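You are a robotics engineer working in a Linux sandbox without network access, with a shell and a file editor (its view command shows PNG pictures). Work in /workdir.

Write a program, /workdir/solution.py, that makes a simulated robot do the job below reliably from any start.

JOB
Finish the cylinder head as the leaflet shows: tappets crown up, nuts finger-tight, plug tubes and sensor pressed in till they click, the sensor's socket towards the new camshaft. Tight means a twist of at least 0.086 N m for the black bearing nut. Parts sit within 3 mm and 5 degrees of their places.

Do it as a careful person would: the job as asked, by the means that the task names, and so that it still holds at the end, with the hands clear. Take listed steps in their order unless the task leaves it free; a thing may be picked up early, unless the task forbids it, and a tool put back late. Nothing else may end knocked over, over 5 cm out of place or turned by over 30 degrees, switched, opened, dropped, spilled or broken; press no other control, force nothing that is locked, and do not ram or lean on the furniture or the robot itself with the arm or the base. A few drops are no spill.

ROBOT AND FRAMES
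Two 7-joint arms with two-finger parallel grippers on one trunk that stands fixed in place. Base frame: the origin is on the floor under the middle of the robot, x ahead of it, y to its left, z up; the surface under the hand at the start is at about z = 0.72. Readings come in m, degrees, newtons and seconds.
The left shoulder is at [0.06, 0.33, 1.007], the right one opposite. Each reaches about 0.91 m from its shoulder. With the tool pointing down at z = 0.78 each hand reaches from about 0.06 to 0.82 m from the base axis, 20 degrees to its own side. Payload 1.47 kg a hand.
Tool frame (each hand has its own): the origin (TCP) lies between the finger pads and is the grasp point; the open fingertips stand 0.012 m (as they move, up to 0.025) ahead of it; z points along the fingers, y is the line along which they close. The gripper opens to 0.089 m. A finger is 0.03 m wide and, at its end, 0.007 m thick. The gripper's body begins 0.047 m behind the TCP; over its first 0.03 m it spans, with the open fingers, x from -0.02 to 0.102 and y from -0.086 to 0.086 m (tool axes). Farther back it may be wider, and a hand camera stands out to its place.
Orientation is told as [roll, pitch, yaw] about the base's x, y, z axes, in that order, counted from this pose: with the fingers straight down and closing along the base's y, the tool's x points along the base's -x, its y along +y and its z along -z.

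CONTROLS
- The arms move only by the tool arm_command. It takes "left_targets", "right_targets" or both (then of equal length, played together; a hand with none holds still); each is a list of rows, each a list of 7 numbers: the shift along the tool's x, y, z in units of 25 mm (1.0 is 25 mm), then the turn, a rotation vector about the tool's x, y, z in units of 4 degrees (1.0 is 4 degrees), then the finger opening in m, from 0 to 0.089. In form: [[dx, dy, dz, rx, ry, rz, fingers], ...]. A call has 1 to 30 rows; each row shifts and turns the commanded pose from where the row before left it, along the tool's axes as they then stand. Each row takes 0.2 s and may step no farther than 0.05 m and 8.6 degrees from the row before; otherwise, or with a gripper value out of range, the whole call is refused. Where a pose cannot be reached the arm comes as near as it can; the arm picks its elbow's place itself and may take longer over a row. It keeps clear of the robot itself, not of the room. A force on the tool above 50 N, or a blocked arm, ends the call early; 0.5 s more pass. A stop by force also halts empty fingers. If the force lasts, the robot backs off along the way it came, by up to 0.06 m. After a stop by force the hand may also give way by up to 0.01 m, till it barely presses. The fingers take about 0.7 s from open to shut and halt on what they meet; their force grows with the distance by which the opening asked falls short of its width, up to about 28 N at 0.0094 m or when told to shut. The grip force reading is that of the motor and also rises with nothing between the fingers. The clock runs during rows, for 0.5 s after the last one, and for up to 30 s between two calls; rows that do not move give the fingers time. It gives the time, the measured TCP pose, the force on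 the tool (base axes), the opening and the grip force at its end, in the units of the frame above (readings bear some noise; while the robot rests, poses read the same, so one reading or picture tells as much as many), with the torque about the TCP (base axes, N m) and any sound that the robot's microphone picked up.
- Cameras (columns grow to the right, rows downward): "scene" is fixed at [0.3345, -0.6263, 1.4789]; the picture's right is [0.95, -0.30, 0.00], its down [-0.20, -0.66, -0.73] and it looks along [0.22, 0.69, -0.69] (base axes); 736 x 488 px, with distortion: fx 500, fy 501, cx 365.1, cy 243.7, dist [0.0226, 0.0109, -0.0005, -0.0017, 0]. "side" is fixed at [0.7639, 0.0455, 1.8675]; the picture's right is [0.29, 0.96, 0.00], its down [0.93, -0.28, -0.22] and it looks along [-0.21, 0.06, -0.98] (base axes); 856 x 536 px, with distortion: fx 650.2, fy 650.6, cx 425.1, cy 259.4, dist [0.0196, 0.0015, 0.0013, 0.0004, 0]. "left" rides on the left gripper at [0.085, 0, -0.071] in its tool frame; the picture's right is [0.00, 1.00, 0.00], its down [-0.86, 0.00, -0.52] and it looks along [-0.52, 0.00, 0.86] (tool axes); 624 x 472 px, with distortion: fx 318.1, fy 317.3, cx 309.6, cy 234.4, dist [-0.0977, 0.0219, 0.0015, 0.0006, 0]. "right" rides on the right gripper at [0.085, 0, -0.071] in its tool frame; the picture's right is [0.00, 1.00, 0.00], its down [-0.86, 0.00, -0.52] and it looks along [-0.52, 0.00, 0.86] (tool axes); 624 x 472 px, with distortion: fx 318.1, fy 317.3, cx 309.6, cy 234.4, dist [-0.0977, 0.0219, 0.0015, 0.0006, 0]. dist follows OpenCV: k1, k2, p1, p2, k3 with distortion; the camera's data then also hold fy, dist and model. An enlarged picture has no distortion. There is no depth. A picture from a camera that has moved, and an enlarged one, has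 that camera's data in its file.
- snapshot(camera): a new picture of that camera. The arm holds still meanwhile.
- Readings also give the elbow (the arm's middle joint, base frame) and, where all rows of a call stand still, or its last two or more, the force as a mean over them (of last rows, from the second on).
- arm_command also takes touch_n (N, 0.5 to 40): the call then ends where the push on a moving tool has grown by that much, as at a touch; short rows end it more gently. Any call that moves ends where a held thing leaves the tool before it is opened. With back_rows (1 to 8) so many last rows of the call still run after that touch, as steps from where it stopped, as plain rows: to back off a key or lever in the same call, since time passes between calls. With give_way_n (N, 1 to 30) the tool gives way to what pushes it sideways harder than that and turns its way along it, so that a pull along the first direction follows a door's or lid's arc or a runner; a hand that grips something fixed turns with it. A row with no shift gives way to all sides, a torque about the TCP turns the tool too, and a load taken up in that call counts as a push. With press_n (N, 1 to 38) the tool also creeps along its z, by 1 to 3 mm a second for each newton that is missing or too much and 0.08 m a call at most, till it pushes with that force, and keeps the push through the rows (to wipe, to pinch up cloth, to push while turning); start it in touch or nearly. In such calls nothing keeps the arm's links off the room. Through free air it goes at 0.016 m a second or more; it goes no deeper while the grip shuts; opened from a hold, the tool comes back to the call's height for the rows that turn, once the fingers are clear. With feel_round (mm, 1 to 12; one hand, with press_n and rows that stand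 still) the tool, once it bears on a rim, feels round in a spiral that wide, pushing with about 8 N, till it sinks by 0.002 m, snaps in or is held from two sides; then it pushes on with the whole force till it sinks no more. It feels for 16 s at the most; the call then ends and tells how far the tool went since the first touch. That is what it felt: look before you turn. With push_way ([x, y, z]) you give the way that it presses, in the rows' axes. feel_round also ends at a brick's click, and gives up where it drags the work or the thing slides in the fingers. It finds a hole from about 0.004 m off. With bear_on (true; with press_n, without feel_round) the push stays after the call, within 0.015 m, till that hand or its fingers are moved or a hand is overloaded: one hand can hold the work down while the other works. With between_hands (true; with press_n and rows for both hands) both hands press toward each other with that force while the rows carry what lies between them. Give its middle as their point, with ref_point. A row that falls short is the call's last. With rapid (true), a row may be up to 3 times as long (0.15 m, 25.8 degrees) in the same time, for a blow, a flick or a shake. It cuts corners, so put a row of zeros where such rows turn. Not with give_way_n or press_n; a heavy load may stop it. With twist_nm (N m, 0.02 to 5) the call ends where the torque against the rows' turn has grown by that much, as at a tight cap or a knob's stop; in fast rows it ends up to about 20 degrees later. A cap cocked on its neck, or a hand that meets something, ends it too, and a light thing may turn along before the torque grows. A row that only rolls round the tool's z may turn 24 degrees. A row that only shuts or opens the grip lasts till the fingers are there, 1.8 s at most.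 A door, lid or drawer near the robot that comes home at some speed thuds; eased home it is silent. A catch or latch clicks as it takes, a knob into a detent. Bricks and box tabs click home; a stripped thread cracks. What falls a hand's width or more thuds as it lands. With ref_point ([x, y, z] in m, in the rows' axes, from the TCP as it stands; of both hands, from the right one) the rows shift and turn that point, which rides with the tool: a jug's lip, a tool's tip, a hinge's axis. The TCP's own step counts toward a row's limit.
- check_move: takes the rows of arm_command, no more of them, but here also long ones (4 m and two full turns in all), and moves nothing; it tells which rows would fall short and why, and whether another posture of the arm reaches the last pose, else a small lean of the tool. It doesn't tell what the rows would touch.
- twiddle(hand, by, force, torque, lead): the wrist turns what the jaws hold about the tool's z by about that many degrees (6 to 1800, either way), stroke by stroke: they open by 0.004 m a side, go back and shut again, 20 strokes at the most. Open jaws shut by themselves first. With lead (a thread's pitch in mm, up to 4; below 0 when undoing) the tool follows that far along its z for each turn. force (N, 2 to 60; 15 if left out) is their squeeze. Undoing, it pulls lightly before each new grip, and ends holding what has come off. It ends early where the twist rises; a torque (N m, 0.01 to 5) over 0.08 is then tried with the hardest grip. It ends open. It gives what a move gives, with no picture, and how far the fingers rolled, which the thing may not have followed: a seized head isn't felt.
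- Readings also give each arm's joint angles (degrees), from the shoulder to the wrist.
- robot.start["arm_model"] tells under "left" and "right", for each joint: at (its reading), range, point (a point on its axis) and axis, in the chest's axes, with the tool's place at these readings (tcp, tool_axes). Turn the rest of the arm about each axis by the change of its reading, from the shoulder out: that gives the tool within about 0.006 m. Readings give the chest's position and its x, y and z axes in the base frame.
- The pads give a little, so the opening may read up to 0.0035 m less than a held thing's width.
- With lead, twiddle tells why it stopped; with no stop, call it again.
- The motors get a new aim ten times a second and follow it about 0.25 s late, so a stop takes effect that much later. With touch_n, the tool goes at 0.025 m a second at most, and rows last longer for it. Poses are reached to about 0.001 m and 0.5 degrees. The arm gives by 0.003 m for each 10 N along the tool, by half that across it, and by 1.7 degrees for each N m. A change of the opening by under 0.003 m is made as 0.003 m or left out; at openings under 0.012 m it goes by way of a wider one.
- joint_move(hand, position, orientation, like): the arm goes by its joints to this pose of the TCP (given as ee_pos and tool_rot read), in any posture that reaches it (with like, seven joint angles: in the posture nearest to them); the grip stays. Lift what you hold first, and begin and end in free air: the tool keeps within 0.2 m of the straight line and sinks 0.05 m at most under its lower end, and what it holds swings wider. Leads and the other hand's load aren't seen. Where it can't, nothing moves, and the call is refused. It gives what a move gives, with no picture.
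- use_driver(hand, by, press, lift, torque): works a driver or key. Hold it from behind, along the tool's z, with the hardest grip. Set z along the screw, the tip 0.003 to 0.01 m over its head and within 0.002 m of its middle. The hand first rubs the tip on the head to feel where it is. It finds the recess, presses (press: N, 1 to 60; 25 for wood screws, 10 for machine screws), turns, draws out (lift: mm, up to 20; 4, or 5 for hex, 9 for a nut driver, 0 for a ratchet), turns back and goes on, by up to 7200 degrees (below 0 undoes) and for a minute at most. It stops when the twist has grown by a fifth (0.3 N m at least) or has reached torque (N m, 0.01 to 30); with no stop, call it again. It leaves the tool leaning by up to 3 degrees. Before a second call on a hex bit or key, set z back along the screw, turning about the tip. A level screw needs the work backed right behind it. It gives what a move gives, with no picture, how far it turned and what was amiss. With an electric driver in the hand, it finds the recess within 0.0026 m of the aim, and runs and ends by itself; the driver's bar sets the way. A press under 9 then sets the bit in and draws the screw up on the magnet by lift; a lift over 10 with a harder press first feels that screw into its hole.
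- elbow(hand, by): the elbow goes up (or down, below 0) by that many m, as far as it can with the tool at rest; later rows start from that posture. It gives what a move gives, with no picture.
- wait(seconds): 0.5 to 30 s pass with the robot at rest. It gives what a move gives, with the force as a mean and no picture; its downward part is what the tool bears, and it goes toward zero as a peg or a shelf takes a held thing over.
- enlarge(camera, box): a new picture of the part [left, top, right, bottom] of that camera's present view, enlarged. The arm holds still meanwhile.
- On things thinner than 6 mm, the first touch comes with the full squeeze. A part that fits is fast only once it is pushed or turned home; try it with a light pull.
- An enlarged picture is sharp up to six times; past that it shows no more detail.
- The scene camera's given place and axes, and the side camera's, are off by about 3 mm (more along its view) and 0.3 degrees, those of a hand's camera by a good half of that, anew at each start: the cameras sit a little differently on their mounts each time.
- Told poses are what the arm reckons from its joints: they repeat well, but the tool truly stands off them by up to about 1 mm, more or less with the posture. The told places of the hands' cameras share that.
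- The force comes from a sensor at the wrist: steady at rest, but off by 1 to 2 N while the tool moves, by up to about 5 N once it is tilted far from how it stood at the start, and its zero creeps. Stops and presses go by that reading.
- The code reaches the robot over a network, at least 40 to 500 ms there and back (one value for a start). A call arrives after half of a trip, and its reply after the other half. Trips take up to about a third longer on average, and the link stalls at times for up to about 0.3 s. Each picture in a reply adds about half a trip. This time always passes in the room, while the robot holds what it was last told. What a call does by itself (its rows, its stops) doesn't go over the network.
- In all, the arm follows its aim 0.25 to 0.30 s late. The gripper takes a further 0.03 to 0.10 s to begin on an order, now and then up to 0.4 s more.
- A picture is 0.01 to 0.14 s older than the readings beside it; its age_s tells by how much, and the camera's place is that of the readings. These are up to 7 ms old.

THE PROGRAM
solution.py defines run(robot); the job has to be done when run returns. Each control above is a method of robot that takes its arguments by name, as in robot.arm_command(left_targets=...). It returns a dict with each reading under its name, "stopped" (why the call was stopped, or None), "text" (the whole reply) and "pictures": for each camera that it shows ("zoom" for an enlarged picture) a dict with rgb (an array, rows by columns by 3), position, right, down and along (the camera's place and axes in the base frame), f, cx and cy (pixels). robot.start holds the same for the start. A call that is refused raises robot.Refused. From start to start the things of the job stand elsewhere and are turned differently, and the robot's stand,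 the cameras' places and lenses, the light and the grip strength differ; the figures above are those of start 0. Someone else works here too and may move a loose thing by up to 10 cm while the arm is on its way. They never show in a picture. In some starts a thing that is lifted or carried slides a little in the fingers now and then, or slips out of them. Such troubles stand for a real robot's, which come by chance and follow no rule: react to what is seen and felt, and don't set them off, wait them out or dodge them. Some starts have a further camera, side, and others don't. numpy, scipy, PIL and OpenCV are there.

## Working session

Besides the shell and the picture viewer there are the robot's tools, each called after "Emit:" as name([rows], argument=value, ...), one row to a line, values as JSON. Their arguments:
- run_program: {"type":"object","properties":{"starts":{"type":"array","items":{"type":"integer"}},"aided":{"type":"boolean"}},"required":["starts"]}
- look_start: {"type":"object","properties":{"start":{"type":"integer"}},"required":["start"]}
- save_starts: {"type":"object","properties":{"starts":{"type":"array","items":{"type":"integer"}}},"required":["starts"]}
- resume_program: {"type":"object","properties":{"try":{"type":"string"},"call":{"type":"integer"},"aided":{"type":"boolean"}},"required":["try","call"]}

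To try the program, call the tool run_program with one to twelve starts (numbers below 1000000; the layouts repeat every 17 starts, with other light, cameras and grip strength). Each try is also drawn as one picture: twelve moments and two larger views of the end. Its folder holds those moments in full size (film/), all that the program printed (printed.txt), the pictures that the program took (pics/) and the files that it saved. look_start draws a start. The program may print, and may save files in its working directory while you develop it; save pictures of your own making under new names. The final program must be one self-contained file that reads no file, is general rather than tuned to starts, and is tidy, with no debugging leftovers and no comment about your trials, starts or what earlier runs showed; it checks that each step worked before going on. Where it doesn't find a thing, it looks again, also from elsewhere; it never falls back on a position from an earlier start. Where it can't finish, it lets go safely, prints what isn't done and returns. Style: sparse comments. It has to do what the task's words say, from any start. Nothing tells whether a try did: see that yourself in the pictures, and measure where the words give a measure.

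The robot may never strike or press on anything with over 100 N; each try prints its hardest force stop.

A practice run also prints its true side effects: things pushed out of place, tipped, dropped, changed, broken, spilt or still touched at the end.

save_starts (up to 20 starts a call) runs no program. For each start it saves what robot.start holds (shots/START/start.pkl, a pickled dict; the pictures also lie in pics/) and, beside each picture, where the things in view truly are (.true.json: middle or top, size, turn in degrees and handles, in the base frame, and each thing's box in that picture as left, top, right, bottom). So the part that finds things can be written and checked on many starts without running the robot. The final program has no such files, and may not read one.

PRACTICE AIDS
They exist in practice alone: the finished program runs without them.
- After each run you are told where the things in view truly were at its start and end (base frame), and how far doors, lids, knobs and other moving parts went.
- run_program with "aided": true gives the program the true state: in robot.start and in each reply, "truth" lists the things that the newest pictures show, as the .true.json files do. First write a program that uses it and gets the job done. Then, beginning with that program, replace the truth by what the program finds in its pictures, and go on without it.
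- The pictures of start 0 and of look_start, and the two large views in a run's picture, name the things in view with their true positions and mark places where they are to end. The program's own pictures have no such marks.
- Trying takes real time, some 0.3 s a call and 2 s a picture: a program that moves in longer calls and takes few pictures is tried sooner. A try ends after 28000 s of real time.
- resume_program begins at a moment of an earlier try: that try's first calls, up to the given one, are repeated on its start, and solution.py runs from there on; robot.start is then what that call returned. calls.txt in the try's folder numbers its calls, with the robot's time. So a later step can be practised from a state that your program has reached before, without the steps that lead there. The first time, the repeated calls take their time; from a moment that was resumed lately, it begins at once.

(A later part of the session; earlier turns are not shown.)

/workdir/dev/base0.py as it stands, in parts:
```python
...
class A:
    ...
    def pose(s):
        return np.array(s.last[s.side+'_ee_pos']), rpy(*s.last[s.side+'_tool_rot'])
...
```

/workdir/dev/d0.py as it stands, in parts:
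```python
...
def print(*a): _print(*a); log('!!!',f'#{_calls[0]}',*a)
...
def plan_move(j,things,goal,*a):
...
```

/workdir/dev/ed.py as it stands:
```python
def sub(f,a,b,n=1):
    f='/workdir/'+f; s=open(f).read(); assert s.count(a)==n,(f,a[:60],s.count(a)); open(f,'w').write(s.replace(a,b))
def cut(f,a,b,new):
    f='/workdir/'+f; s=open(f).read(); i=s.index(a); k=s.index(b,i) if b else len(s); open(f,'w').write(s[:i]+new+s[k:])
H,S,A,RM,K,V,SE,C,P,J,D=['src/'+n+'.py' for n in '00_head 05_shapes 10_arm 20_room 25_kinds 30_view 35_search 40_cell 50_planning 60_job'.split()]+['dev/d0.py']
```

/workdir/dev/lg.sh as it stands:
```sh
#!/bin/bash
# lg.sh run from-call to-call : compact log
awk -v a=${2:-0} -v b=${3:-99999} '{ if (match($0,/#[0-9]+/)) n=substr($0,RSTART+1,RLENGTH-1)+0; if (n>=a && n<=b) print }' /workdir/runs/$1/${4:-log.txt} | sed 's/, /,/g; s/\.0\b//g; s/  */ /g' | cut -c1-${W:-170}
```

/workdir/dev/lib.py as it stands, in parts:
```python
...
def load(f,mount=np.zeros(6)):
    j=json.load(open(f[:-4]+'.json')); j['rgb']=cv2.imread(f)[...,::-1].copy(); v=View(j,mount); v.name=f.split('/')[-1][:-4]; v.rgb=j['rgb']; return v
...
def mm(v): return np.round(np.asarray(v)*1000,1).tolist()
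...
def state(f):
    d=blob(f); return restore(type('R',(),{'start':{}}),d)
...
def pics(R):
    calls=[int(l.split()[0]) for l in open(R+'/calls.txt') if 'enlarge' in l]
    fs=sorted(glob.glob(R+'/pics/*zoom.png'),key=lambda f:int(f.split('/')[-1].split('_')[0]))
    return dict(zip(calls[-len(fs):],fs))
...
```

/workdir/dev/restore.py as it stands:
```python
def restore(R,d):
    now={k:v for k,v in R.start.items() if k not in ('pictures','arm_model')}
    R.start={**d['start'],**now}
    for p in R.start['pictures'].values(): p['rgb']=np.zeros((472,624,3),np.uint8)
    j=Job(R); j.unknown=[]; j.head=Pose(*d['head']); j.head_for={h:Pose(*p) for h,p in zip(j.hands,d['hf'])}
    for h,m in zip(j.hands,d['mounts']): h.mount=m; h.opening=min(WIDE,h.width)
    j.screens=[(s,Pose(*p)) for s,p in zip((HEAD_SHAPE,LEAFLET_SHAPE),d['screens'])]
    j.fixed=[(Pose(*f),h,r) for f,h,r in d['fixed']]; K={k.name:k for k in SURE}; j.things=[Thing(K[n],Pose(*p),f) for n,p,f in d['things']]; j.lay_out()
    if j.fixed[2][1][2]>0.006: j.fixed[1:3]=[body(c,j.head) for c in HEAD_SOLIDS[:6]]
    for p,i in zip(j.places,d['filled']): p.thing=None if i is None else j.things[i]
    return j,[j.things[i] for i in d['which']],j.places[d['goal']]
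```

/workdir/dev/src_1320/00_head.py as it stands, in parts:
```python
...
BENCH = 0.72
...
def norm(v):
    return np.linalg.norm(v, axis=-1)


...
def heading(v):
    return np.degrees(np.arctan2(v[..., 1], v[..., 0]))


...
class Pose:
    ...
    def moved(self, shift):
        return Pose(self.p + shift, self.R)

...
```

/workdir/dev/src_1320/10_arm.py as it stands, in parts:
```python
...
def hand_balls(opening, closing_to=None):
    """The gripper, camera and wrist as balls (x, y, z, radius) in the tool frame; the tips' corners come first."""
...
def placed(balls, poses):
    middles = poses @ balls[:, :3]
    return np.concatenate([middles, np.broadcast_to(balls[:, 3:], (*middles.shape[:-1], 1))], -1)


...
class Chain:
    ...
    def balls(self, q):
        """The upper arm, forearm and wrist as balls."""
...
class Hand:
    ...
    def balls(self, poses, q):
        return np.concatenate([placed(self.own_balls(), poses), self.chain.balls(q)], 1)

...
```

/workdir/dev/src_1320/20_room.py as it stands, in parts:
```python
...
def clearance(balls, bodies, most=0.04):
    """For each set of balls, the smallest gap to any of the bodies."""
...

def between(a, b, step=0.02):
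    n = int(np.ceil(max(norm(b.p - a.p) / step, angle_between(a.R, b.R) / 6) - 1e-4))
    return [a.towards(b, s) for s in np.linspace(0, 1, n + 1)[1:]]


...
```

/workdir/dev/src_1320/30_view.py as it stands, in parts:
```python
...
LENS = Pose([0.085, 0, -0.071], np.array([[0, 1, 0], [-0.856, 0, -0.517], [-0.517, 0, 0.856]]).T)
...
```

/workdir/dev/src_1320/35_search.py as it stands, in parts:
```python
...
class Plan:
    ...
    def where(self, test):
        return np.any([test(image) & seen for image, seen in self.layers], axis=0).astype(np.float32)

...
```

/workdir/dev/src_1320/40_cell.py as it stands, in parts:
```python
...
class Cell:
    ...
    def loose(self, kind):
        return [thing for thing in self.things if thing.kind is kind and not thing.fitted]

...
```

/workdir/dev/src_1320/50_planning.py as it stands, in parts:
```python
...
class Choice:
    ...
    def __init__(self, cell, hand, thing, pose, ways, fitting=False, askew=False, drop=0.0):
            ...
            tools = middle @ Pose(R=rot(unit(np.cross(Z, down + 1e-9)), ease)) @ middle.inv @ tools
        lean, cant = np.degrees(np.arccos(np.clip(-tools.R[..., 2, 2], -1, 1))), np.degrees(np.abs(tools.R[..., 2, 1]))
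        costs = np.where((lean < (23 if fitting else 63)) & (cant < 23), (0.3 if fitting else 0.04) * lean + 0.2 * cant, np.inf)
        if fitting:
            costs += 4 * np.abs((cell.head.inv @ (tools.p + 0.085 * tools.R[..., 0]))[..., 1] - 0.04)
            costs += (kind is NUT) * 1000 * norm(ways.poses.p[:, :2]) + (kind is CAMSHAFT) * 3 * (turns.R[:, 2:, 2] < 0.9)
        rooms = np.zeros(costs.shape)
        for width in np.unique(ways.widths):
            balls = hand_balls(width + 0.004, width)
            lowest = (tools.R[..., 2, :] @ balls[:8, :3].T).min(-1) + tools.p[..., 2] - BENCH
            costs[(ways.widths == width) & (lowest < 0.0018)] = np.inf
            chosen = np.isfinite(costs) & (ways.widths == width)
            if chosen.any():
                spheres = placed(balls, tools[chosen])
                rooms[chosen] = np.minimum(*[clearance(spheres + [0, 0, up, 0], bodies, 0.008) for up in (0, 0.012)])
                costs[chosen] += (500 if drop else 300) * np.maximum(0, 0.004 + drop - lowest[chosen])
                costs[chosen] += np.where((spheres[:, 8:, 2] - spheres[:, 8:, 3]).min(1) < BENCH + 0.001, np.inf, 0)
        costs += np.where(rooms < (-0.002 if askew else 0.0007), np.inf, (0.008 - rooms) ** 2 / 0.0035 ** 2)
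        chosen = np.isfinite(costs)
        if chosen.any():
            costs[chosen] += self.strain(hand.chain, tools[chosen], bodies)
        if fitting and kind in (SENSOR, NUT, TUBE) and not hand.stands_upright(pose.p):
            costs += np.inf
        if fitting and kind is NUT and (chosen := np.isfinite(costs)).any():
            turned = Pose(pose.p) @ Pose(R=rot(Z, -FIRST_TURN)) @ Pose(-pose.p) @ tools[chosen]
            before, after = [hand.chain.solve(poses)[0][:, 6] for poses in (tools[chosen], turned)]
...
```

Emit:
run_program(starts=[77,78,79,80,81,82])

```text
start 77: the program ran to its end; ended at 2966 s after 1114 calls; force stops 0; side effects: none; picture: runs/038_start77/film.png
truly, at the start (base frame, m): bucket tappet middle [0.318, 0.13, 0.732], turned 180.0 degrees; bucket tappet middle [0.72, 0.146, 0.732], turned 86.0 degrees; bucket tappet middle [0.441, 0.045, 0.732], turned -176.0 degrees; bucket tappet middle [0.517, 0.364, 0.732], turned -24.0 degrees; bucket tappet middle [0.772, 0.342, 0.732], turned -131.0 degrees; bucket tappet middle [0.658, 0.34, 0.732], turned 126.0 degrees; inlet camshaft middle [0.377, 0.061, 0.75], turned -90.0 degrees; bearing cap middle [0.428, -0.443, 0.73], turned 126.0 degrees; bearing cap middle [0.526, -0.233, 0.73], turned 72.0 degrees; bearing cap middle [0.429, -0.282, 0.73], turned 20.0 degrees; black bearing nut middle [0.565, -0.284, 0.725], turned -62.0 degrees; black bearing nut middle [0.587, -0.167, 0.725], turned 73.0 degrees; plug tube middle [0.822, 0.138, 0.733], turned 54.0 degrees; black bearing nut middle [0.479, -0.351, 0.725], turned -150.0 degrees; black bearing nut middle [0.38, -0.264, 0.725], turned -165.0 degrees; plug tube middle [0.474, 0.286, 0.733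], turned 2.0 degrees
truly, at the end (base frame, m): bucket tappet middle [0.498, -0.057, 0.788], turned -120.0 degrees; bucket tappet middle [0.498, -0.011, 0.788], turned -79.0 degrees; bucket tappet middle [0.498, 0.153, 0.788], turned 90.0 degrees; bucket tappet middle [0.498, 0.025, 0.788], turned 150.0 degrees; bucket tappet middle [0.498, 0.107, 0.788], turned -74.0 degrees; bucket tappet middle [0.498, 0.071, 0.788], turned 128.0 degrees; inlet camshaft middle [0.498, 0.062, 0.815], turned -90.0 degrees; bearing cap middle [0.498, 0.13, 0.826], turned -90.0 degrees; bearing cap middle [0.498, -0.033, 0.826], turned 90.0 degrees; bearing cap middle [0.498, 0.048, 0.826], turned 89.0 degrees; black bearing nut middle [0.519, 0.048, 0.841], turned 74.0 degrees; black bearing nut middle [0.477, -0.034, 0.841], turned -105.0 degrees; plug tube middle [0.565, 0.13, 0.808], turned 32.0 degrees; black bearing nut middle [0.477, 0.048, 0.841], turned 16.0 degrees; plug tube middle [0.565, -0.034, 0.808], turned -144.0 degrees; black bearing nut middle [0.519, 0.13, 0.841], turned -167.0 degrees
Trying again: the tappet is not where it was.
Trying again: the tappet is not where it was.
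Trying again: the fingers did not close well on the sensor.
Trying again: the fingers did not close well on the nut.
Trying again: a nut slipped out of the fingers.
Trying again: a plug tube slipped out of the fingers.

start 78: the program did not end by itself; ended at 2497 s after 938 calls; force stops 0; side effects: none; picture: runs/038_start78/film.png
truly, at the start (base frame, m): bucket tappet middle [0.566, 0.397, 0.732], turned 75.0 degrees; bucket tappet middle [0.877, 0.171, 0.732], turned -43.0 degrees; bucket tappet middle [0.493, 0.346, 0.732], turned -151.0 degrees; bucket tappet middle [0.541, 0.513, 0.732], turned 160.0 degrees; bucket tappet middle [0.803, 0.119, 0.732], turned 52.0 degrees; bucket tappet middle [0.573, 0.286, 0.732], turned -87.0 degrees; inlet camshaft middle [0.427, 0.061, 0.75], turned -90.0 degrees; bearing cap middle [0.488, -0.13, 0.73], turned 164.0 degrees; bearing cap middle [0.478, -0.425, 0.73], turned 94.0 degrees; bearing cap middle [0.442, -0.14, 0.73], turned 167.0 degrees; black bearing nut middle [0.402, -0.253, 0.725], turned -53.0 degrees; black bearing nut middle [0.692, -0.178, 0.725], turned -75.0 degrees; plug tube middle [0.367, 0.223, 0.733], turned 96.0 degrees; black bearing nut middle [0.563, -0.293, 0.725], turned 152.0 degrees; black bearing nut middle [0.389, -0.189, 0.725], turned 51.0 degrees; plug tube middle [0.649, 0.366, 0.733], turned 49.0 degrees
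truly, at the end (base frame, m): bucket tappet middle [0.548, 0.025, 0.788], turned -115.0 degrees; bucket tappet middle [0.548, 0.153, 0.788], turned -57.0 degrees; bucket tappet middle [0.548, -0.011, 0.788], turned 30.0 degrees; bucket tappet middle [0.548, 0.071, 0.788], turned 141.0 degrees; bucket tappet middle [0.548, 0.107, 0.788], turned -27.0 degrees; bucket tappet middle [0.548, -0.057, 0.788], turned -26.0 degrees; inlet camshaft middle [0.548, 0.061, 0.815], turned -90.0 degrees; bearing cap middle [0.548, 0.129, 0.826], turned 90.0 degrees; bearing cap middle [0.548, 0.048, 0.826], turned -90.0 degrees; bearing cap middle [0.548, -0.034, 0.826], turned -90.0 degrees; black bearing nut middle [0.527, 0.048, 0.841], turned 137.0 degrees; black bearing nut middle [0.569, -0.034, 0.841], turned -46.0 degrees; plug tube middle [0.615, -0.034, 0.808], turned 104.0 degrees; black bearing nut middle [0.569, 0.048, 0.841], turned -46.0 degrees; black bearing nut middle [0.527, -0.034, 0.841], turned -164.0 degrees; plug tube middle [0.615, 0.048, 0.808], turned 166.0 degrees

start 79: the program ran to its end; ended at 2797 s after 1005 calls; force stops 0; side effects: none; picture: runs/038_start79/film.png
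truly, at the start (base frame, m): bucket tappet middle [0.515, 0.314, 0.732], turned -145.0 degrees; bucket tappet middle [0.409, 0.245, 0.732], turned 64.0 degrees; bucket tappet middle [0.821, 0.278, 0.732], turned 31.0 degrees; bucket tappet middle [0.58, 0.307, 0.732], turned -53.0 degrees; bucket tappet middle [0.716, 0.435, 0.732], turned -112.0 degrees; bucket tappet middle [0.339, 0.36, 0.732], turned -65.0 degrees; inlet camshaft middle [0.377, 0.061, 0.75], turned -90.0 degrees; bearing cap middle [0.705, -0.152, 0.73], turned -70.0 degrees; bearing cap middle [0.347, -0.273, 0.73], turned -21.0 degrees; bearing cap middle [0.506, -0.288, 0.73], turned -72.0 degrees; black bearing nut middle [0.565, -0.238, 0.725], turned -103.0 degrees; black bearing nut middle [0.437, -0.254, 0.725], turned 144.0 degrees; plug tube middle [0.482, 0.436, 0.733], turned 98.0 degrees; black bearing nut middle [0.461, -0.181, 0.725], turned 41.0 degrees; black bearing nut middle [0.654, -0.284, 0.725], turned 71.0 degrees; plug tube middle [0.643, 0.308, 0.733], turned -72.0 degrees
truly, at the end (base frame, m): bucket tappet middle [0.498, -0.011, 0.788], turned -86.0 degrees; bucket tappet middle [0.498, -0.057, 0.788], turned 108.0 degrees; bucket tappet middle [0.498, 0.152, 0.788], turned -90.0 degrees; bucket tappet middle [0.498, 0.025, 0.788], turned 80.0 degrees; bucket tappet middle [0.498, 0.07, 0.788], turned -115.0 degrees; bucket tappet middle [0.498, 0.107, 0.788], turned -163.0 degrees; inlet camshaft middle [0.498, 0.061, 0.815], turned -90.0 degrees; bearing cap middle [0.498, -0.033, 0.826], turned -90.0 degrees; bearing cap middle [0.498, 0.129, 0.826], turned -90.0 degrees; bearing cap middle [0.498, 0.048, 0.826], turned 90.0 degrees; black bearing nut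 middle [0.477, 0.048, 0.841], turned 76.0 degrees; black bearing nut middle [0.519, 0.048, 0.841], turned -47.0 degrees; plug tube middle [0.565, 0.13, 0.808], turned 135.0 degrees; black bearing nut middle [0.477, -0.034, 0.841], turned -165.0 degrees; black bearing nut middle [0.477, 0.13, 0.841], turned -104.0 degrees; plug tube middle [0.565, 0.048, 0.808], turned 46.0 degrees

start 80: the program ran to its end; ended at 3171 s after 1251 calls; force stops 0; side effects: none; picture: runs/038_start80/film.png
truly, at the start (base frame, m): bucket tappet middle [0.705, 0.201, 0.732], turned 161.0 degrees; bucket tappet middle [0.626, 0.479, 0.732], turned 59.0 degrees; bucket tappet middle [0.759, 0.26, 0.732], turned -180.0 degrees; bucket tappet middle [0.621, 0.392, 0.732], turned 35.0 degrees; bucket tappet middle [0.674, 0.14, 0.732], turned -117.0 degrees; bucket tappet middle [0.303, 0.355, 0.732], turned -10.0 degrees; inlet camshaft middle [0.327, 0.111, 0.75], turned -90.0 degrees; bearing cap middle [0.608, -0.125, 0.73], turned 63.0 degrees; bearing cap middle [0.392, -0.104, 0.73], turned -61.0 degrees; bearing cap middle [0.699, 0.041, 0.73], turned 45.0 degrees; black bearing nut middle [0.586, -0.285, 0.725], turned 62.0 degrees; black bearing nut middle [0.381, 0.163, 0.725], turned 174.0 degrees; plug tube middle [0.544, 0.375, 0.733], turned 105.0 degrees; black bearing nut middle [0.385, -0.348, 0.725], turned 5.0 degrees; black bearing nut middle [0.381, -0.186, 0.725], turned 141.0 degrees; plug tube middle [0.485, 0.473, 0.733], turned 104.0 degrees
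truly, at the end (base frame, m): bucket tappet middle [0.448, 0.075, 0.788], turned -166.0 degrees; bucket tappet middle [0.448, 0.157, 0.788], turned 43.0 degrees; bucket tappet middle [0.448, 0.039, 0.788], turned -18.0 degrees; bucket tappet middle [0.448, -0.007, 0.788], turned 147.0 degrees; bucket tappet middle [0.448, 0.121, 0.788], turned -152.0 degrees; bucket tappet middle [0.448, 0.203, 0.788], turned 51.0 degrees; inlet camshaft middle [0.448, 0.111, 0.815], turned -90.0 degrees; bearing cap middle [0.448, 0.016, 0.826], turned 90.0 degrees; bearing cap middle [0.448, 0.18, 0.826], turned -90.0 degrees; bearing cap middle [0.448, 0.097, 0.826], turned -90.0 degrees; black bearing nut middle [0.469, 0.098, 0.841], turned -105.0 degrees; black bearing nut middle [0.469, 0.18, 0.841], turned -46.0 degrees; plug tube middle [0.515, 0.016, 0.808], turned -30.0 degrees; black bearing nut middle [0.427, 0.18, 0.841], turned -165.0 degrees; black bearing nut middle [0.427, 0.016, 0.841], turned 17.0 degrees; plug tube middle [0.515, 0.098, 0.808], turned 149.0 degrees
Trying again: the fingers did not close well on the tappet.
Trying again: a tappet slipped out of the fingers.
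Trying again: a bearing cap slipped out of the fingers.
Looking from elsewhere: the left arm was stopped on its way.
Trying again: a nut slipped out of the fingers.
Trying again: a nut slipped out of the fingers.
Trying again: the fingers met something at the nut.
Trying again: a nut slipped out of the fingers.
Trying again: the plug tube is not where it was.
Trying again: the plug tube is not where it was.
Trying again: a plug tube slipped out of the fingers.

start 81: the program ran to its end; ended at 3631 s after 1310 calls; force stops 0; side effects: none; picture: runs/038_start81/film.png
truly, at the start (base frame, m): bucket tappet middle [0.546, 0.366, 0.732], turned -134.0 degrees; bucket tappet middle [0.477, 0.311, 0.732], turned -134.0 degrees; bucket tappet middle [0.631, 0.446, 0.732], turned -34.0 degrees; bucket tappet middle [0.56, 0.439, 0.732], turned -40.0 degrees; bucket tappet middle [0.44, 0.228, 0.732], turned 24.0 degrees; bucket tappet middle [0.397, 0.451, 0.732], turned -113.0 degrees; inlet camshaft middle [0.327, 0.182, 0.749], turned -91.0 degrees; bearing cap middle [0.643, -0.154, 0.73], turned -9.0 degrees; bearing cap middle [0.617, -0.299, 0.73], turned -167.0 degrees; bearing cap middle [0.36, -0.317, 0.73], turned -69.0 degrees; black bearing nut middle [0.436, -0.287, 0.725], turned 70.0 degrees; black bearing nut middle [0.392, -0.38, 0.725], turned -139.0 degrees; plug tube middle [0.41, 0.351, 0.733], turned -78.0 degrees; black bearing nut middle [0.426, -0.495, 0.725], turned 23.0 degrees; black bearing nut middle [0.44, -0.331, 0.725], turned 6.0 degrees; plug tube middle [0.723, 0.189, 0.733], turned 4.0 degrees
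truly, at the end (base frame, m): bucket tappet middle [0.448, -0.061, 0.788], turned -56.0 degrees; bucket tappet middle [0.448, -0.025, 0.788], turned 116.0 degrees; bucket tappet middle [0.448, 0.02, 0.788], turned 159.0 degrees; bucket tappet middle [0.448, 0.057, 0.788], turned -141.0 degrees; bucket tappet middle [0.448, -0.107, 0.788], turned 165.0 degrees; bucket tappet middle [0.448, 0.103, 0.788], turned 154.0 degrees; inlet camshaft middle [0.448, 0.012, 0.815], turned -90.0 degrees; bearing cap middle [0.448, -0.084, 0.826], turned 90.0 degrees; bearing cap middle [0.448, -0.001, 0.826], turned -90.0 degrees; bearing cap middle [0.448, 0.079, 0.826], turned 90.0 degrees; black bearing nut middle [0.469, -0.084, 0.841], turned -104.0 degrees; black bearing nut middle [0.469, -0.002, 0.841], turned -106.0 degrees; plug tube middle [0.515, -0.002, 0.808], turned 45.0 degrees; black bearing nut middle [0.469, 0.08, 0.841], turned -165.0 degrees; black bearing nut middle [0.427, -0.002, 0.841], turned -165.0 degrees; plug tube middle [0.515, -0.084, 0.808], turned -133.0 degrees
Trying again: the tappet is not where it was.
Trying again: the tappet is not where it was.
Trying again: the tappet is not where it was.
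Trying again: a bearing cap slipped out of the fingers.
Trying again: the plug tube has slid too far in the fingers.
Trying again: the plug tube is not where it was.
Trying again: a plug tube slipped out of the fingers.

start 82: the program ran to its end; ended at 3088 s after 1132 calls; force stops 0; side effects: none; picture: runs/038_start82/film.png
truly, at the start (base frame, m): bucket tappet middle [0.666, 0.118, 0.732], turned -134.0 degrees; bucket tappet middle [0.515, 0.359, 0.732], turned 18.0 degrees; bucket tappet middle [0.731, 0.1, 0.732], turned 99.0 degrees; bucket tappet middle [0.403, 0.352, 0.732], turned 169.0 degrees; bucket tappet middle [0.404, 0.288, 0.732], turned 74.0 degrees; bucket tappet middle [0.317, 0.342, 0.732], turned -21.0 degrees; inlet camshaft middle [0.327, 0.061, 0.75], turned -90.0 degrees; bearing cap middle [0.61, -0.349, 0.73], turned -84.0 degrees; bearing cap middle [0.635, 0.005, 0.73], turned -20.0 degrees; bearing cap middle [0.402, -0.231, 0.73], turned -9.0 degrees; black bearing nut middle [0.326, -0.299, 0.725], turned -127.0 degrees; black bearing nut middle [0.537, -0.167, 0.725], turned -96.0 degrees; plug tube middle [0.563, 0.292, 0.733], turned -13.0 degrees; black bearing nut middle [0.382, 0.004, 0.725], turned -89.0 degrees; black bearing nut middle [0.625, -0.16, 0.725], turned 170.0 degrees; plug tube middle [0.492, 0.445, 0.733], turned -153.0 degrees
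truly, at the end (base frame, m): bucket tappet middle [0.448, -0.011, 0.788], turned 27.0 degrees; bucket tappet middle [0.448, 0.107, 0.788], turned -100.0 degrees; bucket tappet middle [0.448, 0.025, 0.788], turned -152.0 degrees; bucket tappet middle [0.448, 0.071, 0.788], turned 168.0 degrees; bucket tappet middle [0.448, -0.057, 0.788], turned -173.0 degrees; bucket tappet middle [0.448, 0.153, 0.788], turned -64.0 degrees; inlet camshaft middle [0.448, 0.061, 0.815], turned -90.0 degrees; bearing cap middle [0.448, 0.049, 0.826], turned -90.0 degrees; bearing cap middle [0.448, 0.13, 0.826], turned -89.0 degrees; bearing cap middle [0.448, -0.034, 0.826], turned 90.0 degrees; black bearing nut middle [0.469, 0.048, 0.841], turned 16.0 degrees; black bearing nut middle [0.427, -0.034, 0.841], turned 76.0 degrees; plug tube middle [0.515, -0.034, 0.808], turned -87.0 degrees; black bearing nut middle [0.469, 0.13, 0.841], turned 76.0 degrees; black bearing nut middle [0.469, -0.034, 0.841], turned -46.0 degrees; plug tube middle [0.515, 0.048, 0.808], turned 15.0 degrees
Trying again: the fingers did not close well on the tappet.
Trying again: the sensor is not where it was.
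Trying again: a plug tube slipped out of the fingers.
Trying again: the plug tube is not where it was.
Trying again: a plug tube slipped out of the fingers.
```

```bash
cd /workdir; ls runs/038_start78 | grep -v "^[oe][0-9]\|^state\|^exam"; cat runs/038_start78/printed.txt | tail -5; tail -n 9 runs/038_start78/log.txt | cut -c1-200; tail -n 3 runs/038_start78/calls.txt; ls -la --time-style=full-iso runs/038_start78/state* | tail -3; ls -la --time-style=full-iso runs/038_start78/log.txt; free -m; for s in 77 78 79 80 81 82; do grep -o "plan [0-9]*s" runs/038_start$s/log.txt | awk '{print $2+0}' | sort -n | tail -4 | tr '\n' ' '; echo; done
```

```text
calls.txt
film
film.png
log.txt
pics
printed.txt
solution.py
texts.txt
trace.txt
#900 PLUG TUBE 18 left cost 2.9 from [510.3, 409.1, 752.3] grasp [0.0, 0.0, 53.1] [0.0, 180.0, 0.0]  plan 16s T1927
  #905 pick q=0.55 [-1.3, 0.1, 0.0] [-0.0, 0.0, -4.5]
  #909 carry (33, 933.7, 813.7, 917.5)
  #918 grip q=0.56 q0=0.56 max=0.57 tool: [0.1, -0.2, -0.1] [-0.0, 0.8, -0.0] w26.0
  #919 see_deck q=0.68 [0.3, 0.3, 0.1] [0.0, 0.0, 0.0]
  #926 lower [1.0, -0.5, 0.6] [-1.6, 1.0, 9.8] False
     #927 arm_c l 12 {'touch_n': 15} p[617.8, 47.5, 823.2] r[0.0, 0.0, -179.7] F[-5.7, 3.5, 19.9] M[0.13, 0.09, 0.01] w26.4 e2 snap  
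  #934 pressed 865.5 [0.5, 1.2, 2.2]
  #938 sits q=0.70 [0.3, 0.4, -0.0] [0.0, -0.6, 0.4]
936 2495.5 s arm_command
937 2496.8 s arm_command
938 2496.9 s enlarge
-rw-r--r-- 1 agent agent 19826 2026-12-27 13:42:12.310960235 +0000 runs/038_start78/state18_0870.pkl
-rw-r--r-- 1 agent agent 19826 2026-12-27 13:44:11.946029012 +0000 runs/038_start78/state18_0900.pkl
-rw-r--r-- 1 agent agent 19824 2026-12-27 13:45:02.864409755 +0000 runs/038_start78/state19_0938.pkl
-rw-r--r-- 1 agent agent 13202 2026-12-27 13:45:02.824409757 +0000 runs/038_start78/log.txt
               total        used        free      shared  buff/cache   available
Mem:            3984         368        3238          13         613        3616
Swap:              0           0           0
76 79 98 98 
49 54 55 93 
46 66 97 104 
68 90 96 100 
60 70 78 92 
78 81 101 107 
```

```bash
cd /workdir && python3 dev/sum.py 038 | cut -c1-900
```

```text
038_start77 <aft z1.0> 0rf 1l 2l 3lf 4l 5l {#238 the tappet is not where it was.}<pet z1.0> 5l {#251 the tappet is not where it was.}<pet z1.0> 5l 6rv {#303 the fingers did not close well on the sensor.}<sor z0.0> 6rv 6rv 6r 7r 8r 9r 10r 11r 12l 13l {#658 the fingers did not close well on the nut.}<nut z1.0> 13l {#691 a nut slipped}<nut z1.0> 13r 14r 15r 16rf 17rv 17l 18lv 18l 19lv {#1037 a plug tube slipped}<ube z0.02> 19lv 19l {END 1114 T2509}
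038_start78 <aft z0.99> 0l 1l 2l 3l 4lff 5lv 5l 6rv 6lv 6rf 7r 8r 9r 10l 11l 12r 13l 14r 15r 16r 17rv 17l 18lv 18l
038_start79 <aft z1.0> 0r 1l 2l 3l 4lf 5lf 6rv 6lv 6rf 7r 8r 9r 10l 11r 12r 13r 14r 15r 16r 17lv 17r 18lv 18l 19lv 19l {END 1005 T2142}
038_start80 <aft z1.0> 0l {#85 the fingers did not close well on the tappet.}<pet z1.0> 0l 1l {#130 a tappet slipped}<pet z1.0> 1l 2l 3l 4lf 5r 6lv 6r 7r 8r 9l {#454 a bearing cap slipped} {#455 Looking from elsewhere: the left arm was stopped on its way.}<cap z1.0> 9l 10lf 11l {#537 a nut slipped}<nut z1.0> 11l 12r {#613 a nut slipped}<nut z1.0> 12l 13r 14r 15r 16r {#818 the fingers met something at the nut.}<nut z1.0> 16r {#850 a nut slipped}<nut z1.0> 16l<#912 q0.55 [-0.2,0.1,-0.8] [-7.1,-9.6]> 17lv {#925 the plug tube is not where it was.}<ube z0.03> 17lv 17lv 17l 18lv {#1041 the plug tube is not where it was.}<ube z0.02> 18lv {#1075 a plug tube slipped}<ube z0.02> 18lv 18l 19lv 19lv 19l {END 1251 T2802}
038_start81 <aft z1.0> 0r 1l {#108 the tappet is not where it was.}x<pet z0.99>xx<pet z0.98>x<pet z0.98><pet z1.0><pet z1.0><pet z0.98><pet z0.99><pet z0.99><pet z1.0> 1l 2l {#273 the tappet is not where it was.}<pet z1.0><pet z1.0> 2lf 3l {#332 the tappet is not where it was.}<pet z1.0> 3lf 4lf 5lf<#453 q0.77 [-0.5,-0.1,-0.1] [-2.1,-0.5]> 6rv 6rf 7r 8r 9r 10l[thud/crack #632] {#632 a bearing cap slipped}<cap z1.0> 10l 11l 12r 13r 14r 15rff 16r 17lv 17l {#1003 the plug tube has slid too far in the fingers.}x<ube z1.0> 17r 18lv {#1103 the plug tube is not where it was.}<ube z0.01> 18lv 18l {#1153 a plug tube slipped}x<ube z1.0> 18lffff 19lv 19l {END 1310 T2954}
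038_start82 <aft z1.0> 0r 1l 2l 3lf 4l 5r {#238 the fingers did not close well on the tappet.}<pet z1.0> 5r 6lv {#289 the sensor is not where it was.}<sor z0.02> 6rv 6rv 6rf 7r 8r 9rf 10lf 11r 12r 13l 14l 15rf 16l 17rv {#852 a plug tube slipped}<ube z0.02> 17lv 17l 18lv 18l 19lv {#1008 the plug tube is not where it was.}<ube z0.02> 19lv {#1030 a plug tube slipped}<ube z0.02> 19lv 19l {END 1132 T2682}
```

```bash
cd /workdir/dev && cat > a.py <<'EOF'
from lib import *
import resource,cProfile,pstats
j,th,goal=state(sys.argv[1]); t0=time.time()
print('base MB',resource.getrusage(0).ru_maxrss//1024,[(mm(t.middle),t.pose.R[2,2].round(1)) for t in j.loose(goal.kind)])
pr=cProfile.Profile(); pr.enable()
m=plan_move(j,j.loose(goal.kind),goal)
pr.disable()
print(m and (round(m.cost,1),m.hand.side,mm(m.place.pose.p),m.makeshift),f'{time.time()-t0:.0f}s','MB',resource.getrusage(0).ru_maxrss//1024)
pstats.Stats(pr).sort_stats('cumtime').print_stats(16)
EOF
timeout 570 python3 a.py ../runs/038_start78/state19_0938.pkl | cut -c1-150 | grep -v '^$'; (dmesg 2>/dev/null | tail -3); cat /sys/fs/cgroup/memory.events 2>/dev/null; cat /sys/fs/cgroup/memory.max /sys/fs/cgroup/memory.peak 2>/dev/null
```

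```text
base MB 112 [([489.2, 273.7, 733.2], np.float64(0.0))]
(np.float64(5.7), 'left', [509.5, 308.4, 720.0], False) 55s MB 643
         1143990 function calls in 55.130 seconds
   Ordered by: cumulative time
   List reduced from 253 to 16 due to restriction <16>
   ncalls  tottime  percall  cumtime  percall filename:lineno(function)
        1    0.000    0.000   55.130   55.130 solution.py:1527(plan_move)
       34    0.001    0.000   54.785    1.611 solution.py:1441(links)
      125    0.028    0.000   54.780    0.438 solution.py:1431(choice)
       32    2.249    0.070   54.750    1.711 solution.py:1307(__init__)
        1    0.000    0.000   50.829   50.829 solution.py:1455(by_stopovers)
      148   32.972    0.223   39.857    0.269 solution.py:472(clearance)
       40    0.000    0.000   33.653    0.841 {built-in method builtins.min}
       28    0.000    0.000   33.653    1.202 solution.py:1460(<genexpr>)
       32    0.019    0.001    8.603    0.269 solution.py:1346(strain)
      112    0.944    0.008    8.133    0.073 solution.py:284(solve)
        1    0.000    0.000    4.069    4.069 solution.py:1452(direct)
     2016    0.803    0.000    3.513    0.002 solution.py:42(rotvec)
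     7279    2.779    0.000    2.779    0.000 {method 'nonzero' of 'numpy.ndarray' objects}
```

```bash
cd /workdir/dev && cat > e_.py <<'EOF'
from ed import *
sub(RM,'''def between(''','''def room_at(poses, balls, bodies, most):
    """The same for one set of balls at very many poses."""
    lots = [poses[first:first + 500] for first in range(0, len(poses.p), 500)]
    reach = norm(poses.p - poses.p[0]).max() + (norm(balls[:, :3]) + balls[:, 3]).max() + most
    near = [b for b in bodies if norm(np.maximum(0, np.abs(b[0].inv @ poses.p[0]) - b[1])) < reach]
    return np.concatenate([clearance(placed(balls, lot), near, most) for lot in lots])


def between(''')
cut(P,'''            balls = hand_balls(width + 0.004, width)
''','''        costs += np.where(rooms''','''            balls, chosen = hand_balls(width + 0.004, width), np.isfinite(costs) & (ways.widths == width)
            heights = tools.R[chosen][:, 2] @ balls[:, :3].T - balls[:, 3] + tools.p[chosen][:, 2:] - BENCH
            tips = heights[:, :8].min(1)
            costs[chosen] += np.where((tips < 0.0018) | (heights.min(1) < 0.001), np.inf,
                                      (500 if drop else 300) * np.maximum(0, 0.004 + drop - tips))
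            if (chosen := chosen & np.isfinite(costs)).any():
                rooms[chosen] = np.minimum(*[room_at(tools[chosen].moved(up * Z), balls, bodies, 0.008) for up in (0, 0.012)])
''')
EOF
python3 e_.py; timeout 570 python3 a.py ../runs/038_start78/state19_0938.pkl | cut -c1-110 | grep -v '^$'
```

```text
base MB 112 [([489.2, 273.7, 733.2], np.float64(0.0))]
(np.float64(5.7), 'left', [509.5, 308.4, 720.0], False) 25s MB 189
         3331685 function calls in 24.960 seconds
   Ordered by: cumulative time
   List reduced from 254 to 16 due to restriction <16>
   ncalls  tottime  percall  cumtime  percall filename:lineno(function)
        1    0.000    0.000   24.960   24.960 solution.py:1533(plan_move)
       34    0.001    0.000   24.662    0.725 solution.py:1447(links)
      125    0.005    0.000   24.658    0.197 solution.py:1437(choice)
       32    0.815    0.025   24.651    0.770 solution.py:1315(__init__)
        1    0.000    0.000   21.970   21.970 solution.py:1461(by_stopovers)
       40    0.000    0.000   14.403    0.360 {built-in method builtins.min}
       28    0.000    0.000   14.403    0.514 solution.py:1466(<genexpr>)
      100    0.107    0.001   14.296    0.143 solution.py:489(room_at)
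     1448    7.478    0.005   10.540    0.007 solution.py:472(clearance)
       32    0.016    0.000    8.107    0.253 solution.py:1352(strain)
      112    0.905    0.008    7.776    0.069 solution.py:284(solve)
     2016    0.791    0.000    3.408    0.002 solution.py:42(rotvec)
        1    0.000    0.000    2.776    2.776 solution.py:1458(direct)
     1420    0.828    0.001    2.611    0.002 solution.py:249(placed)
     2087    2.197    0.001    2.534    0.001 solution.py:274(forward)
    25074    2.068    0.000    2.509    0.000 solution.py:74(__matmul__)
```

```bash
cd /workdir && W=165 dev/lg.sh 038_start81 95 345 | grep -v "carry\|see_deck\|lower\|grip q\|sits" | cut -c1-165 | head -48
```

```text
#103 TAPPET 1 left cost 8 from [479,307.1,732] grasp [4,0,42] [0,180,0] plan 27s T464
 #108 pick q=0.80 [-3.3,5.4,0] [0,0,4.8]
!!! #108 Trying again: the tappet is not where it was.
 #117 examine tappet False [475.9,311.4,732.3] moved [-0.9,0.7,0.3] z [0.05,0,1] {-1: 0.48,1: 0.46,0: 0.19} 3
 #117 seen []
 #119 seen []
 #144 examine tappet True [445.8,104.1,780.3] moved [0.4,7.8,-21.7] z [0.14,-0.06,0.99] {1: 0.39,0: 0.29,-1: 0.62,-0.5: 0.14,0.5: 0.05} 3
 #150 examine tappet False [446.9,56.7,799.9] moved [27,2.4,-4.1] z [-0.19,-0.01,0.98] {0: 0.22,1: 0.4,-1: 0.42,-0.5: 0.31} 3
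 #158 examine tappet False [589.4,-33.8,804.4] moved [-1.8,1.5,0.4] z [1,-0.01,0.05] {0: 0.38,-1: 0.23,0.5: 0.3,-0.5: 0.16} 3
 #158 seen []
 #167 examine tappet True [445.7,19.8,780.1] moved [-3.9,-0.3,-20.7] z [0.17,0.11,0.98] {1: 0.51,0: 0.29,-1: 0.56,-0.5: 0.31} 3
 #173 examine tappet False [447.6,100.9,781] moved [-4.5,0.3,-24.3] z [0.03,0.2,0.98] {-1: 0.46,1: 0.44,0: 0.21} 3
 #179 examine tappet True [446.9,54.8,781] moved [-4.5,-4.4,-24.1] z [0.07,0.16,0.98] {-1: 0.52,1: 0.26,0: 0.17} 3
 #179 seen []
 #190 examine tappet True [448.1,-61.5,778.9] moved [-0.4,0.8,-21.9] z [0.08,-0.01,1] {1: 0.52,0: 0.29,-1: 0.61} 3
 #199 examine tappet True [448.5,-25.4,778.8] moved [-2.6,-0.9,-24.3] z [0.02,-0.03,1] {-1: 0.58,1: 0.34,0: 0.16,0.5: 0.17} 3
 #208 examine tappet True [450,55.8,780.5] moved [-1.1,4.1,-21.5] z [-0.19,0.09,0.98] {1: 0.33,0: 0.17,-1: 0.62,-0.5: 0.07} 3
 #208 seen []
 #219 examine tappet True [448.5,-61.7,779.4] moved [29.3,-2.7,-79.5] z [-0.13,0,0.99] {0.5: 0.22,1: 0.57,0: 0.26,-1: 0.59,-0.5: 0.15} 3
 #225 examine tappet True [448.5,-61.6,779.2] moved [29.5,5.7,-79.7] z [-0.1,-0.05,0.99] {0.5: 0.14,0: 0.26,-1: 0.64} 3
 #231 examine tappet True [448.5,-25.4,778.8] moved [-4.7,8.8,-29.9] z [0.01,-0.1,1] {-1: 0.57,1: 0.31,0: 0.24,-0.5: 0.27} 3
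 #231 seen []
#231 TAPPET 1 left cost 9.7 from [547.4,364.5,732] grasp [-4,0,40.5] [0,180,0] plan 13s T981
 #237 pick q=0.66 [-1.5,0.9,0] [0,0,3.8]
#267 TAPPET 2 left cost 8.4 from [398.7,447,732] grasp [-4,0,42] [0,180,0] plan 11s T1021
 #273 pick q=0.76 [-2.7,4.9,0] [0,0,-0.5]
!!! #273 Trying again: the tappet is not where it was.
 #282 examine tappet True [396.4,450.5,733] moved [-1.3,0.2,1] z [0.06,0.01,1] {-1: 0.49,1: 0.47,0: 0.15} 3
 #282 seen [('tappet',[396.4,450.5,733],1)]
 #290 examine tappet True [476,310.7,732] moved [-2.7,2.5,0] z [0,0,1] {1: 0.49,0: 0.19,-1: 0.51} 3
 #290 seen [('tappet',[476,310.7,732],1)]
#290 TAPPET 2 left cost 8.5 from [476,310.7,732] grasp [-4,0,42] [0,180,0] plan 7s T1085
 #294 pick q=0.66 [0.2,-0,0] [0,-0,3.6]
 #321 arm_c l 2 {'press_n': 10,'feel_round': 1.5} p[448.1,-28.5,818] r[-0.3,-0.2,90] F[0,0.4,0.8] M[0.02,0,0] w28.1 e3 it sank and bears again,or is held from two si
#326 TAPPET 3 left cost 8 from [562.6,435.9,732] grasp [4,0,42] [0,180,0] plan 5s T1118
 #332 pick q=0.82 [-3.2,4.8,0] [0,0,4]
!!! #332 Trying again: the tappet is not where it was.
 #340 examine tappet True [559.4,439.9,732] moved [-1.3,0.5,-0] z [0.06,0.01,1] {-1: 0.51,1: 0.41,0: 0.16} 3
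 #340 seen [('tappet',[559.4,439.9,732],1)]
#340 TAPPET 3 left cost 9.4 from [632.5,445.3,732] grasp [8,0,42] [0,180,0] plan 5s T1147
 #343 pick q=0.73 [-0.3,0.9,0] [0,0,-9.2]
```

```bash
cd /workdir && for r in runs/03[378]_*; do echo $(basename $r) $(grep -h "^left \|^right " $r/log.txt | head -2 | sed 's/, /,/g'); done | cut -c1-170; W=150 dev/lg.sh 038_start81 1 100 | cut -c1-420 | head -12
```

```text
033_start62 left [-0.8,-0.6,-0.0] [-0.1 -0.02 -0.02] [566.0,47.1,720.0] right [0.6,-1.3,-1.5] [-0.22 -0.06 -0.01] [564.8,48.0,719.6]
033_start63 left [2.2,-1.3,0.2] [-0.19 -0.02 -0.01] [513.4,98.7,720.0] right [-0.1,-0.5,-2.9] [ 0.07 -0.04 0.02] [515.0,97.8,719.7]
033_start64 left [-1.9,1.8,-2.5] [-0.08 0.15 0.09] [516.5,-2.2,719.9] right [-0.6,-1.7,-1.5] [-0.02 0.11 0.05] [515.0,-2.1,719.8]
033_start65 left [1.3,0.1,1.1] [-0.1 -0.06 -0.06] [514.7,48.5,720.0] right [1.1,0.2,-2.3] [-0.11 -0.16 -0.06] [515.2,47.8,720.0]
033_start66 left [-2.5,0.7,-3.7] [-0.07 0.28 0. ] [514.6,-102.5,720.0] right [1.6,-0.2,3.7] [-0.08 0.04 0.02] [514.4,-102.0,720.2]
033_start67 left [0.2,-1.3,-3.4] [-0.18 -0.13 -0.05] [516.6,47.2,719.9] right [0.5,0.0,1.2] [ 0.11 -0.26 -0.02] [515.5,47.2,720.0]
037_start71 left [-1.4,0.2,-1.6] [ 0.16 -0.12 0.03] [515.7,96.6,719.9] right [-0.0,-2.6,1.0] [ 0.01 0.1 -0.07] [515.0,98.8,720.1]
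037_start72 left [1.5,-0.7,0.3] [-0.15 -0.03 -0.02] [515.8,98.5,720.0] right [-0.0,0.1,1.9] [ 0.06 0.1 -0.05] [514.7,97.8,719.7]
037_start73 left [0.6,0.8,2.5] [-0.01 -0.32 -0.02] [515.5,-102.0,720.1] right [1.1,1.3,0.9] [-0.09 -0.16 -0.03] [514.6,-102.6,720.0]
037_start74 left [0.7,1.0,0.5] [-0. -0.28 0.05] [514.2,-103.0,719.8] right [1.0,0.1,-1.1] [-0. -0.03 -0.01] [514.6,-102.0,719.9]
037_start75 left [0.0,0.6,1.2] [0.05 0.11 0.04] [515.1,96.6,720.0] right [-0.2,-0.2,-2.4] [-0.09 0.07 -0.03] [514.3,97.7,719.9]
037_start76 left [0.2,-2.1,0.2] [ 0.01 -0.08 0.04] [616.0,-0.4,720.0] right [2.4,0.4,0.7] [-0.02 -0.17 0.04] [615.0,-3.4,720.2]
038_start77 left [1.3,-0.8,1.4] [-0.01 0.04 -0. ] [565.8,48.9,720.1] right [1.3,-0.7,0.7] [-0. -0.29 0.04] [564.9,47.9,719.8]
038_start78 left [-2.1,-0.9,0.5] [-0.1 -0.32 -0.07] [614.4,48.3,720.2] right [-2.9,-1.2,-1.1] [-0.32 0.06 -0.15] [615.3,48.7,719.8]
038_start79 left [2.3,0.7,-1.9] [-0.06 0.07 0. ] [565.9,47.9,719.9] right [2.1,-0.6,0.0] [ 0.06 -0.42 -0.02] [565.7,46.6,719.8]
038_start80 left [0.3,-1.4,-1.5] [-0.13 -0.31 -0.08] [517.0,96.7,719.9] right [-0.0,-1.2,0.8] [-0.11 -0.03 0.01] [514.9,97.1,720.0]
038_start81 left [2.5,1.0,0.9] [ 0.43 -0.31 -0.04] [514.4,-2.1,720.0] right [0.2,-0.2,-1.8] [-0.13 -0.12 -0. ] [515.5,-2.6,720.1]
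038_start82 left [-0.4,-0.4,-0.4] [-0.22 0.11 0.02] [517.3,48.8,720.0] right [1.9,-1.9,0.2] [-0.03 -0.09 0.04] [514.7,47.4,719.8]
 #60 examine camshaft True [327.8,180,750] moved [-0.5,-1,0] z [0,0,1] {1: 0.38,-0.5: 0.33,-1: 0.33,0.5: 0.33,0: 0.34} 3
 #60 seen {'camshaft': 1,'sensor': 1,'block': 1,'plug tube': 3,'tappet': 6,'bearing cap': 3,'nut': 6}
left [2.5,1,0.9] [ 0.43 -0.31 -0.04] [514.4,-2.1,720]
right [0.2,-0.2,-1.8] [-0.13 -0.12 -0. ] [515.5,-2.6,720.1]
#60 TAPPET 0 right cost 7.4 from [440.5,226.4,732] grasp [4,0,42] [0,180,0] plan 48s T397
 #69 pick q=0.73 [-0.8,1.1,0] [0,0,2.8]
 #81 carry (41,922,802,906.7)
 #90 grip q=0.68 q0=0.68 max=0.68 tool: [-0.2,0.3,-0.3] [-0,0.1,-0] w27.7
 #91 see_deck q=0.71 [0,0.5,-0.1] [0,0,-0]
 #98 lower [0.3,-0,-0] [-0.7,-0.6,0.8] True
```

```bash
cd /workdir/dev && cat > a.py <<'EOF'
from lib import *
R='../runs/'+sys.argv[1]; ps=pics(R)
j,th,goal=state(sorted(glob.glob(R+'/state*'))[0])
cal=[l.split() for l in open(R+'/calls.txt')][:60]
vs=[(k,load(ps[k])) for k in ps if k<48]
for k,v in vs:
    tool=v.told@LENS.inv
    print(k,mm(v.told.p),round(float(heading(tool.R[:,1])-90)),round(float(v.focal[0])),end=' | ')
EOF
python3 a.py 038_start81; echo; grep -n "joint" ../runs/038_start81/trace.txt | head -32 | awk '{print $1,$3}' | tr '\n' ' '
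```

```text
5 [569.2, 0.2, 1251.2] -100 431 | 7 [515.2, 36.9, 1030.7] -105 418 | 9 [515.2, 37.3, 1120.0] -165 776 | 11 [515.4, 36.2, 1030.5] -255 473 | 13 [515.1, 37.1, 1010.4] -195 504 | 16 [499.7, 24.4, 1060.5] 15 619 | 18 [515.5, 37.1, 1060.4] -15 629 | 23 [514.2, 38.2, 1030.0] -105 418 | 25 [514.3, 38.3, 1120.1] -165 772 | 28 [514.7, 38.0, 1029.9] -255 473 | 30 [513.4, 37.6, 1010.2] -195 504 | 33 [513.5, 38.3, 1060.1] 45 513 | 36 [393.4, 368.4, 1220.1] 80 463 | 38 [683.6, 369.2, 1220.4] -190 542 | 41 [684.5, -0.1, 1220.1] -190 542 | 45 [687.0, -370.5, 1219.7] -170 543 | 47 [396.5, -372.7, 1220.6] -140 444 | 
1:#1 r 2:#2 l 3:#3 r 4:#4 r 5:#6 r 6:#8 r 7:#10 r 8:#12 r 9:#14 r 10:#15 r 11:#17 r 12:#19 r 13:#20 r 14:#21 l 15:#22 l 16:#24 l 17:#26 l 18:#27 l 19:#29 l 20:#31 l 21:#32 l 22:#34 l 23:#35 l 24:#37 l 25:#39 l 26:#40 l 27:#42 l 28:#43 l 29:#44 r 30:#46 r 31:#48 r 32:#49 r 
```

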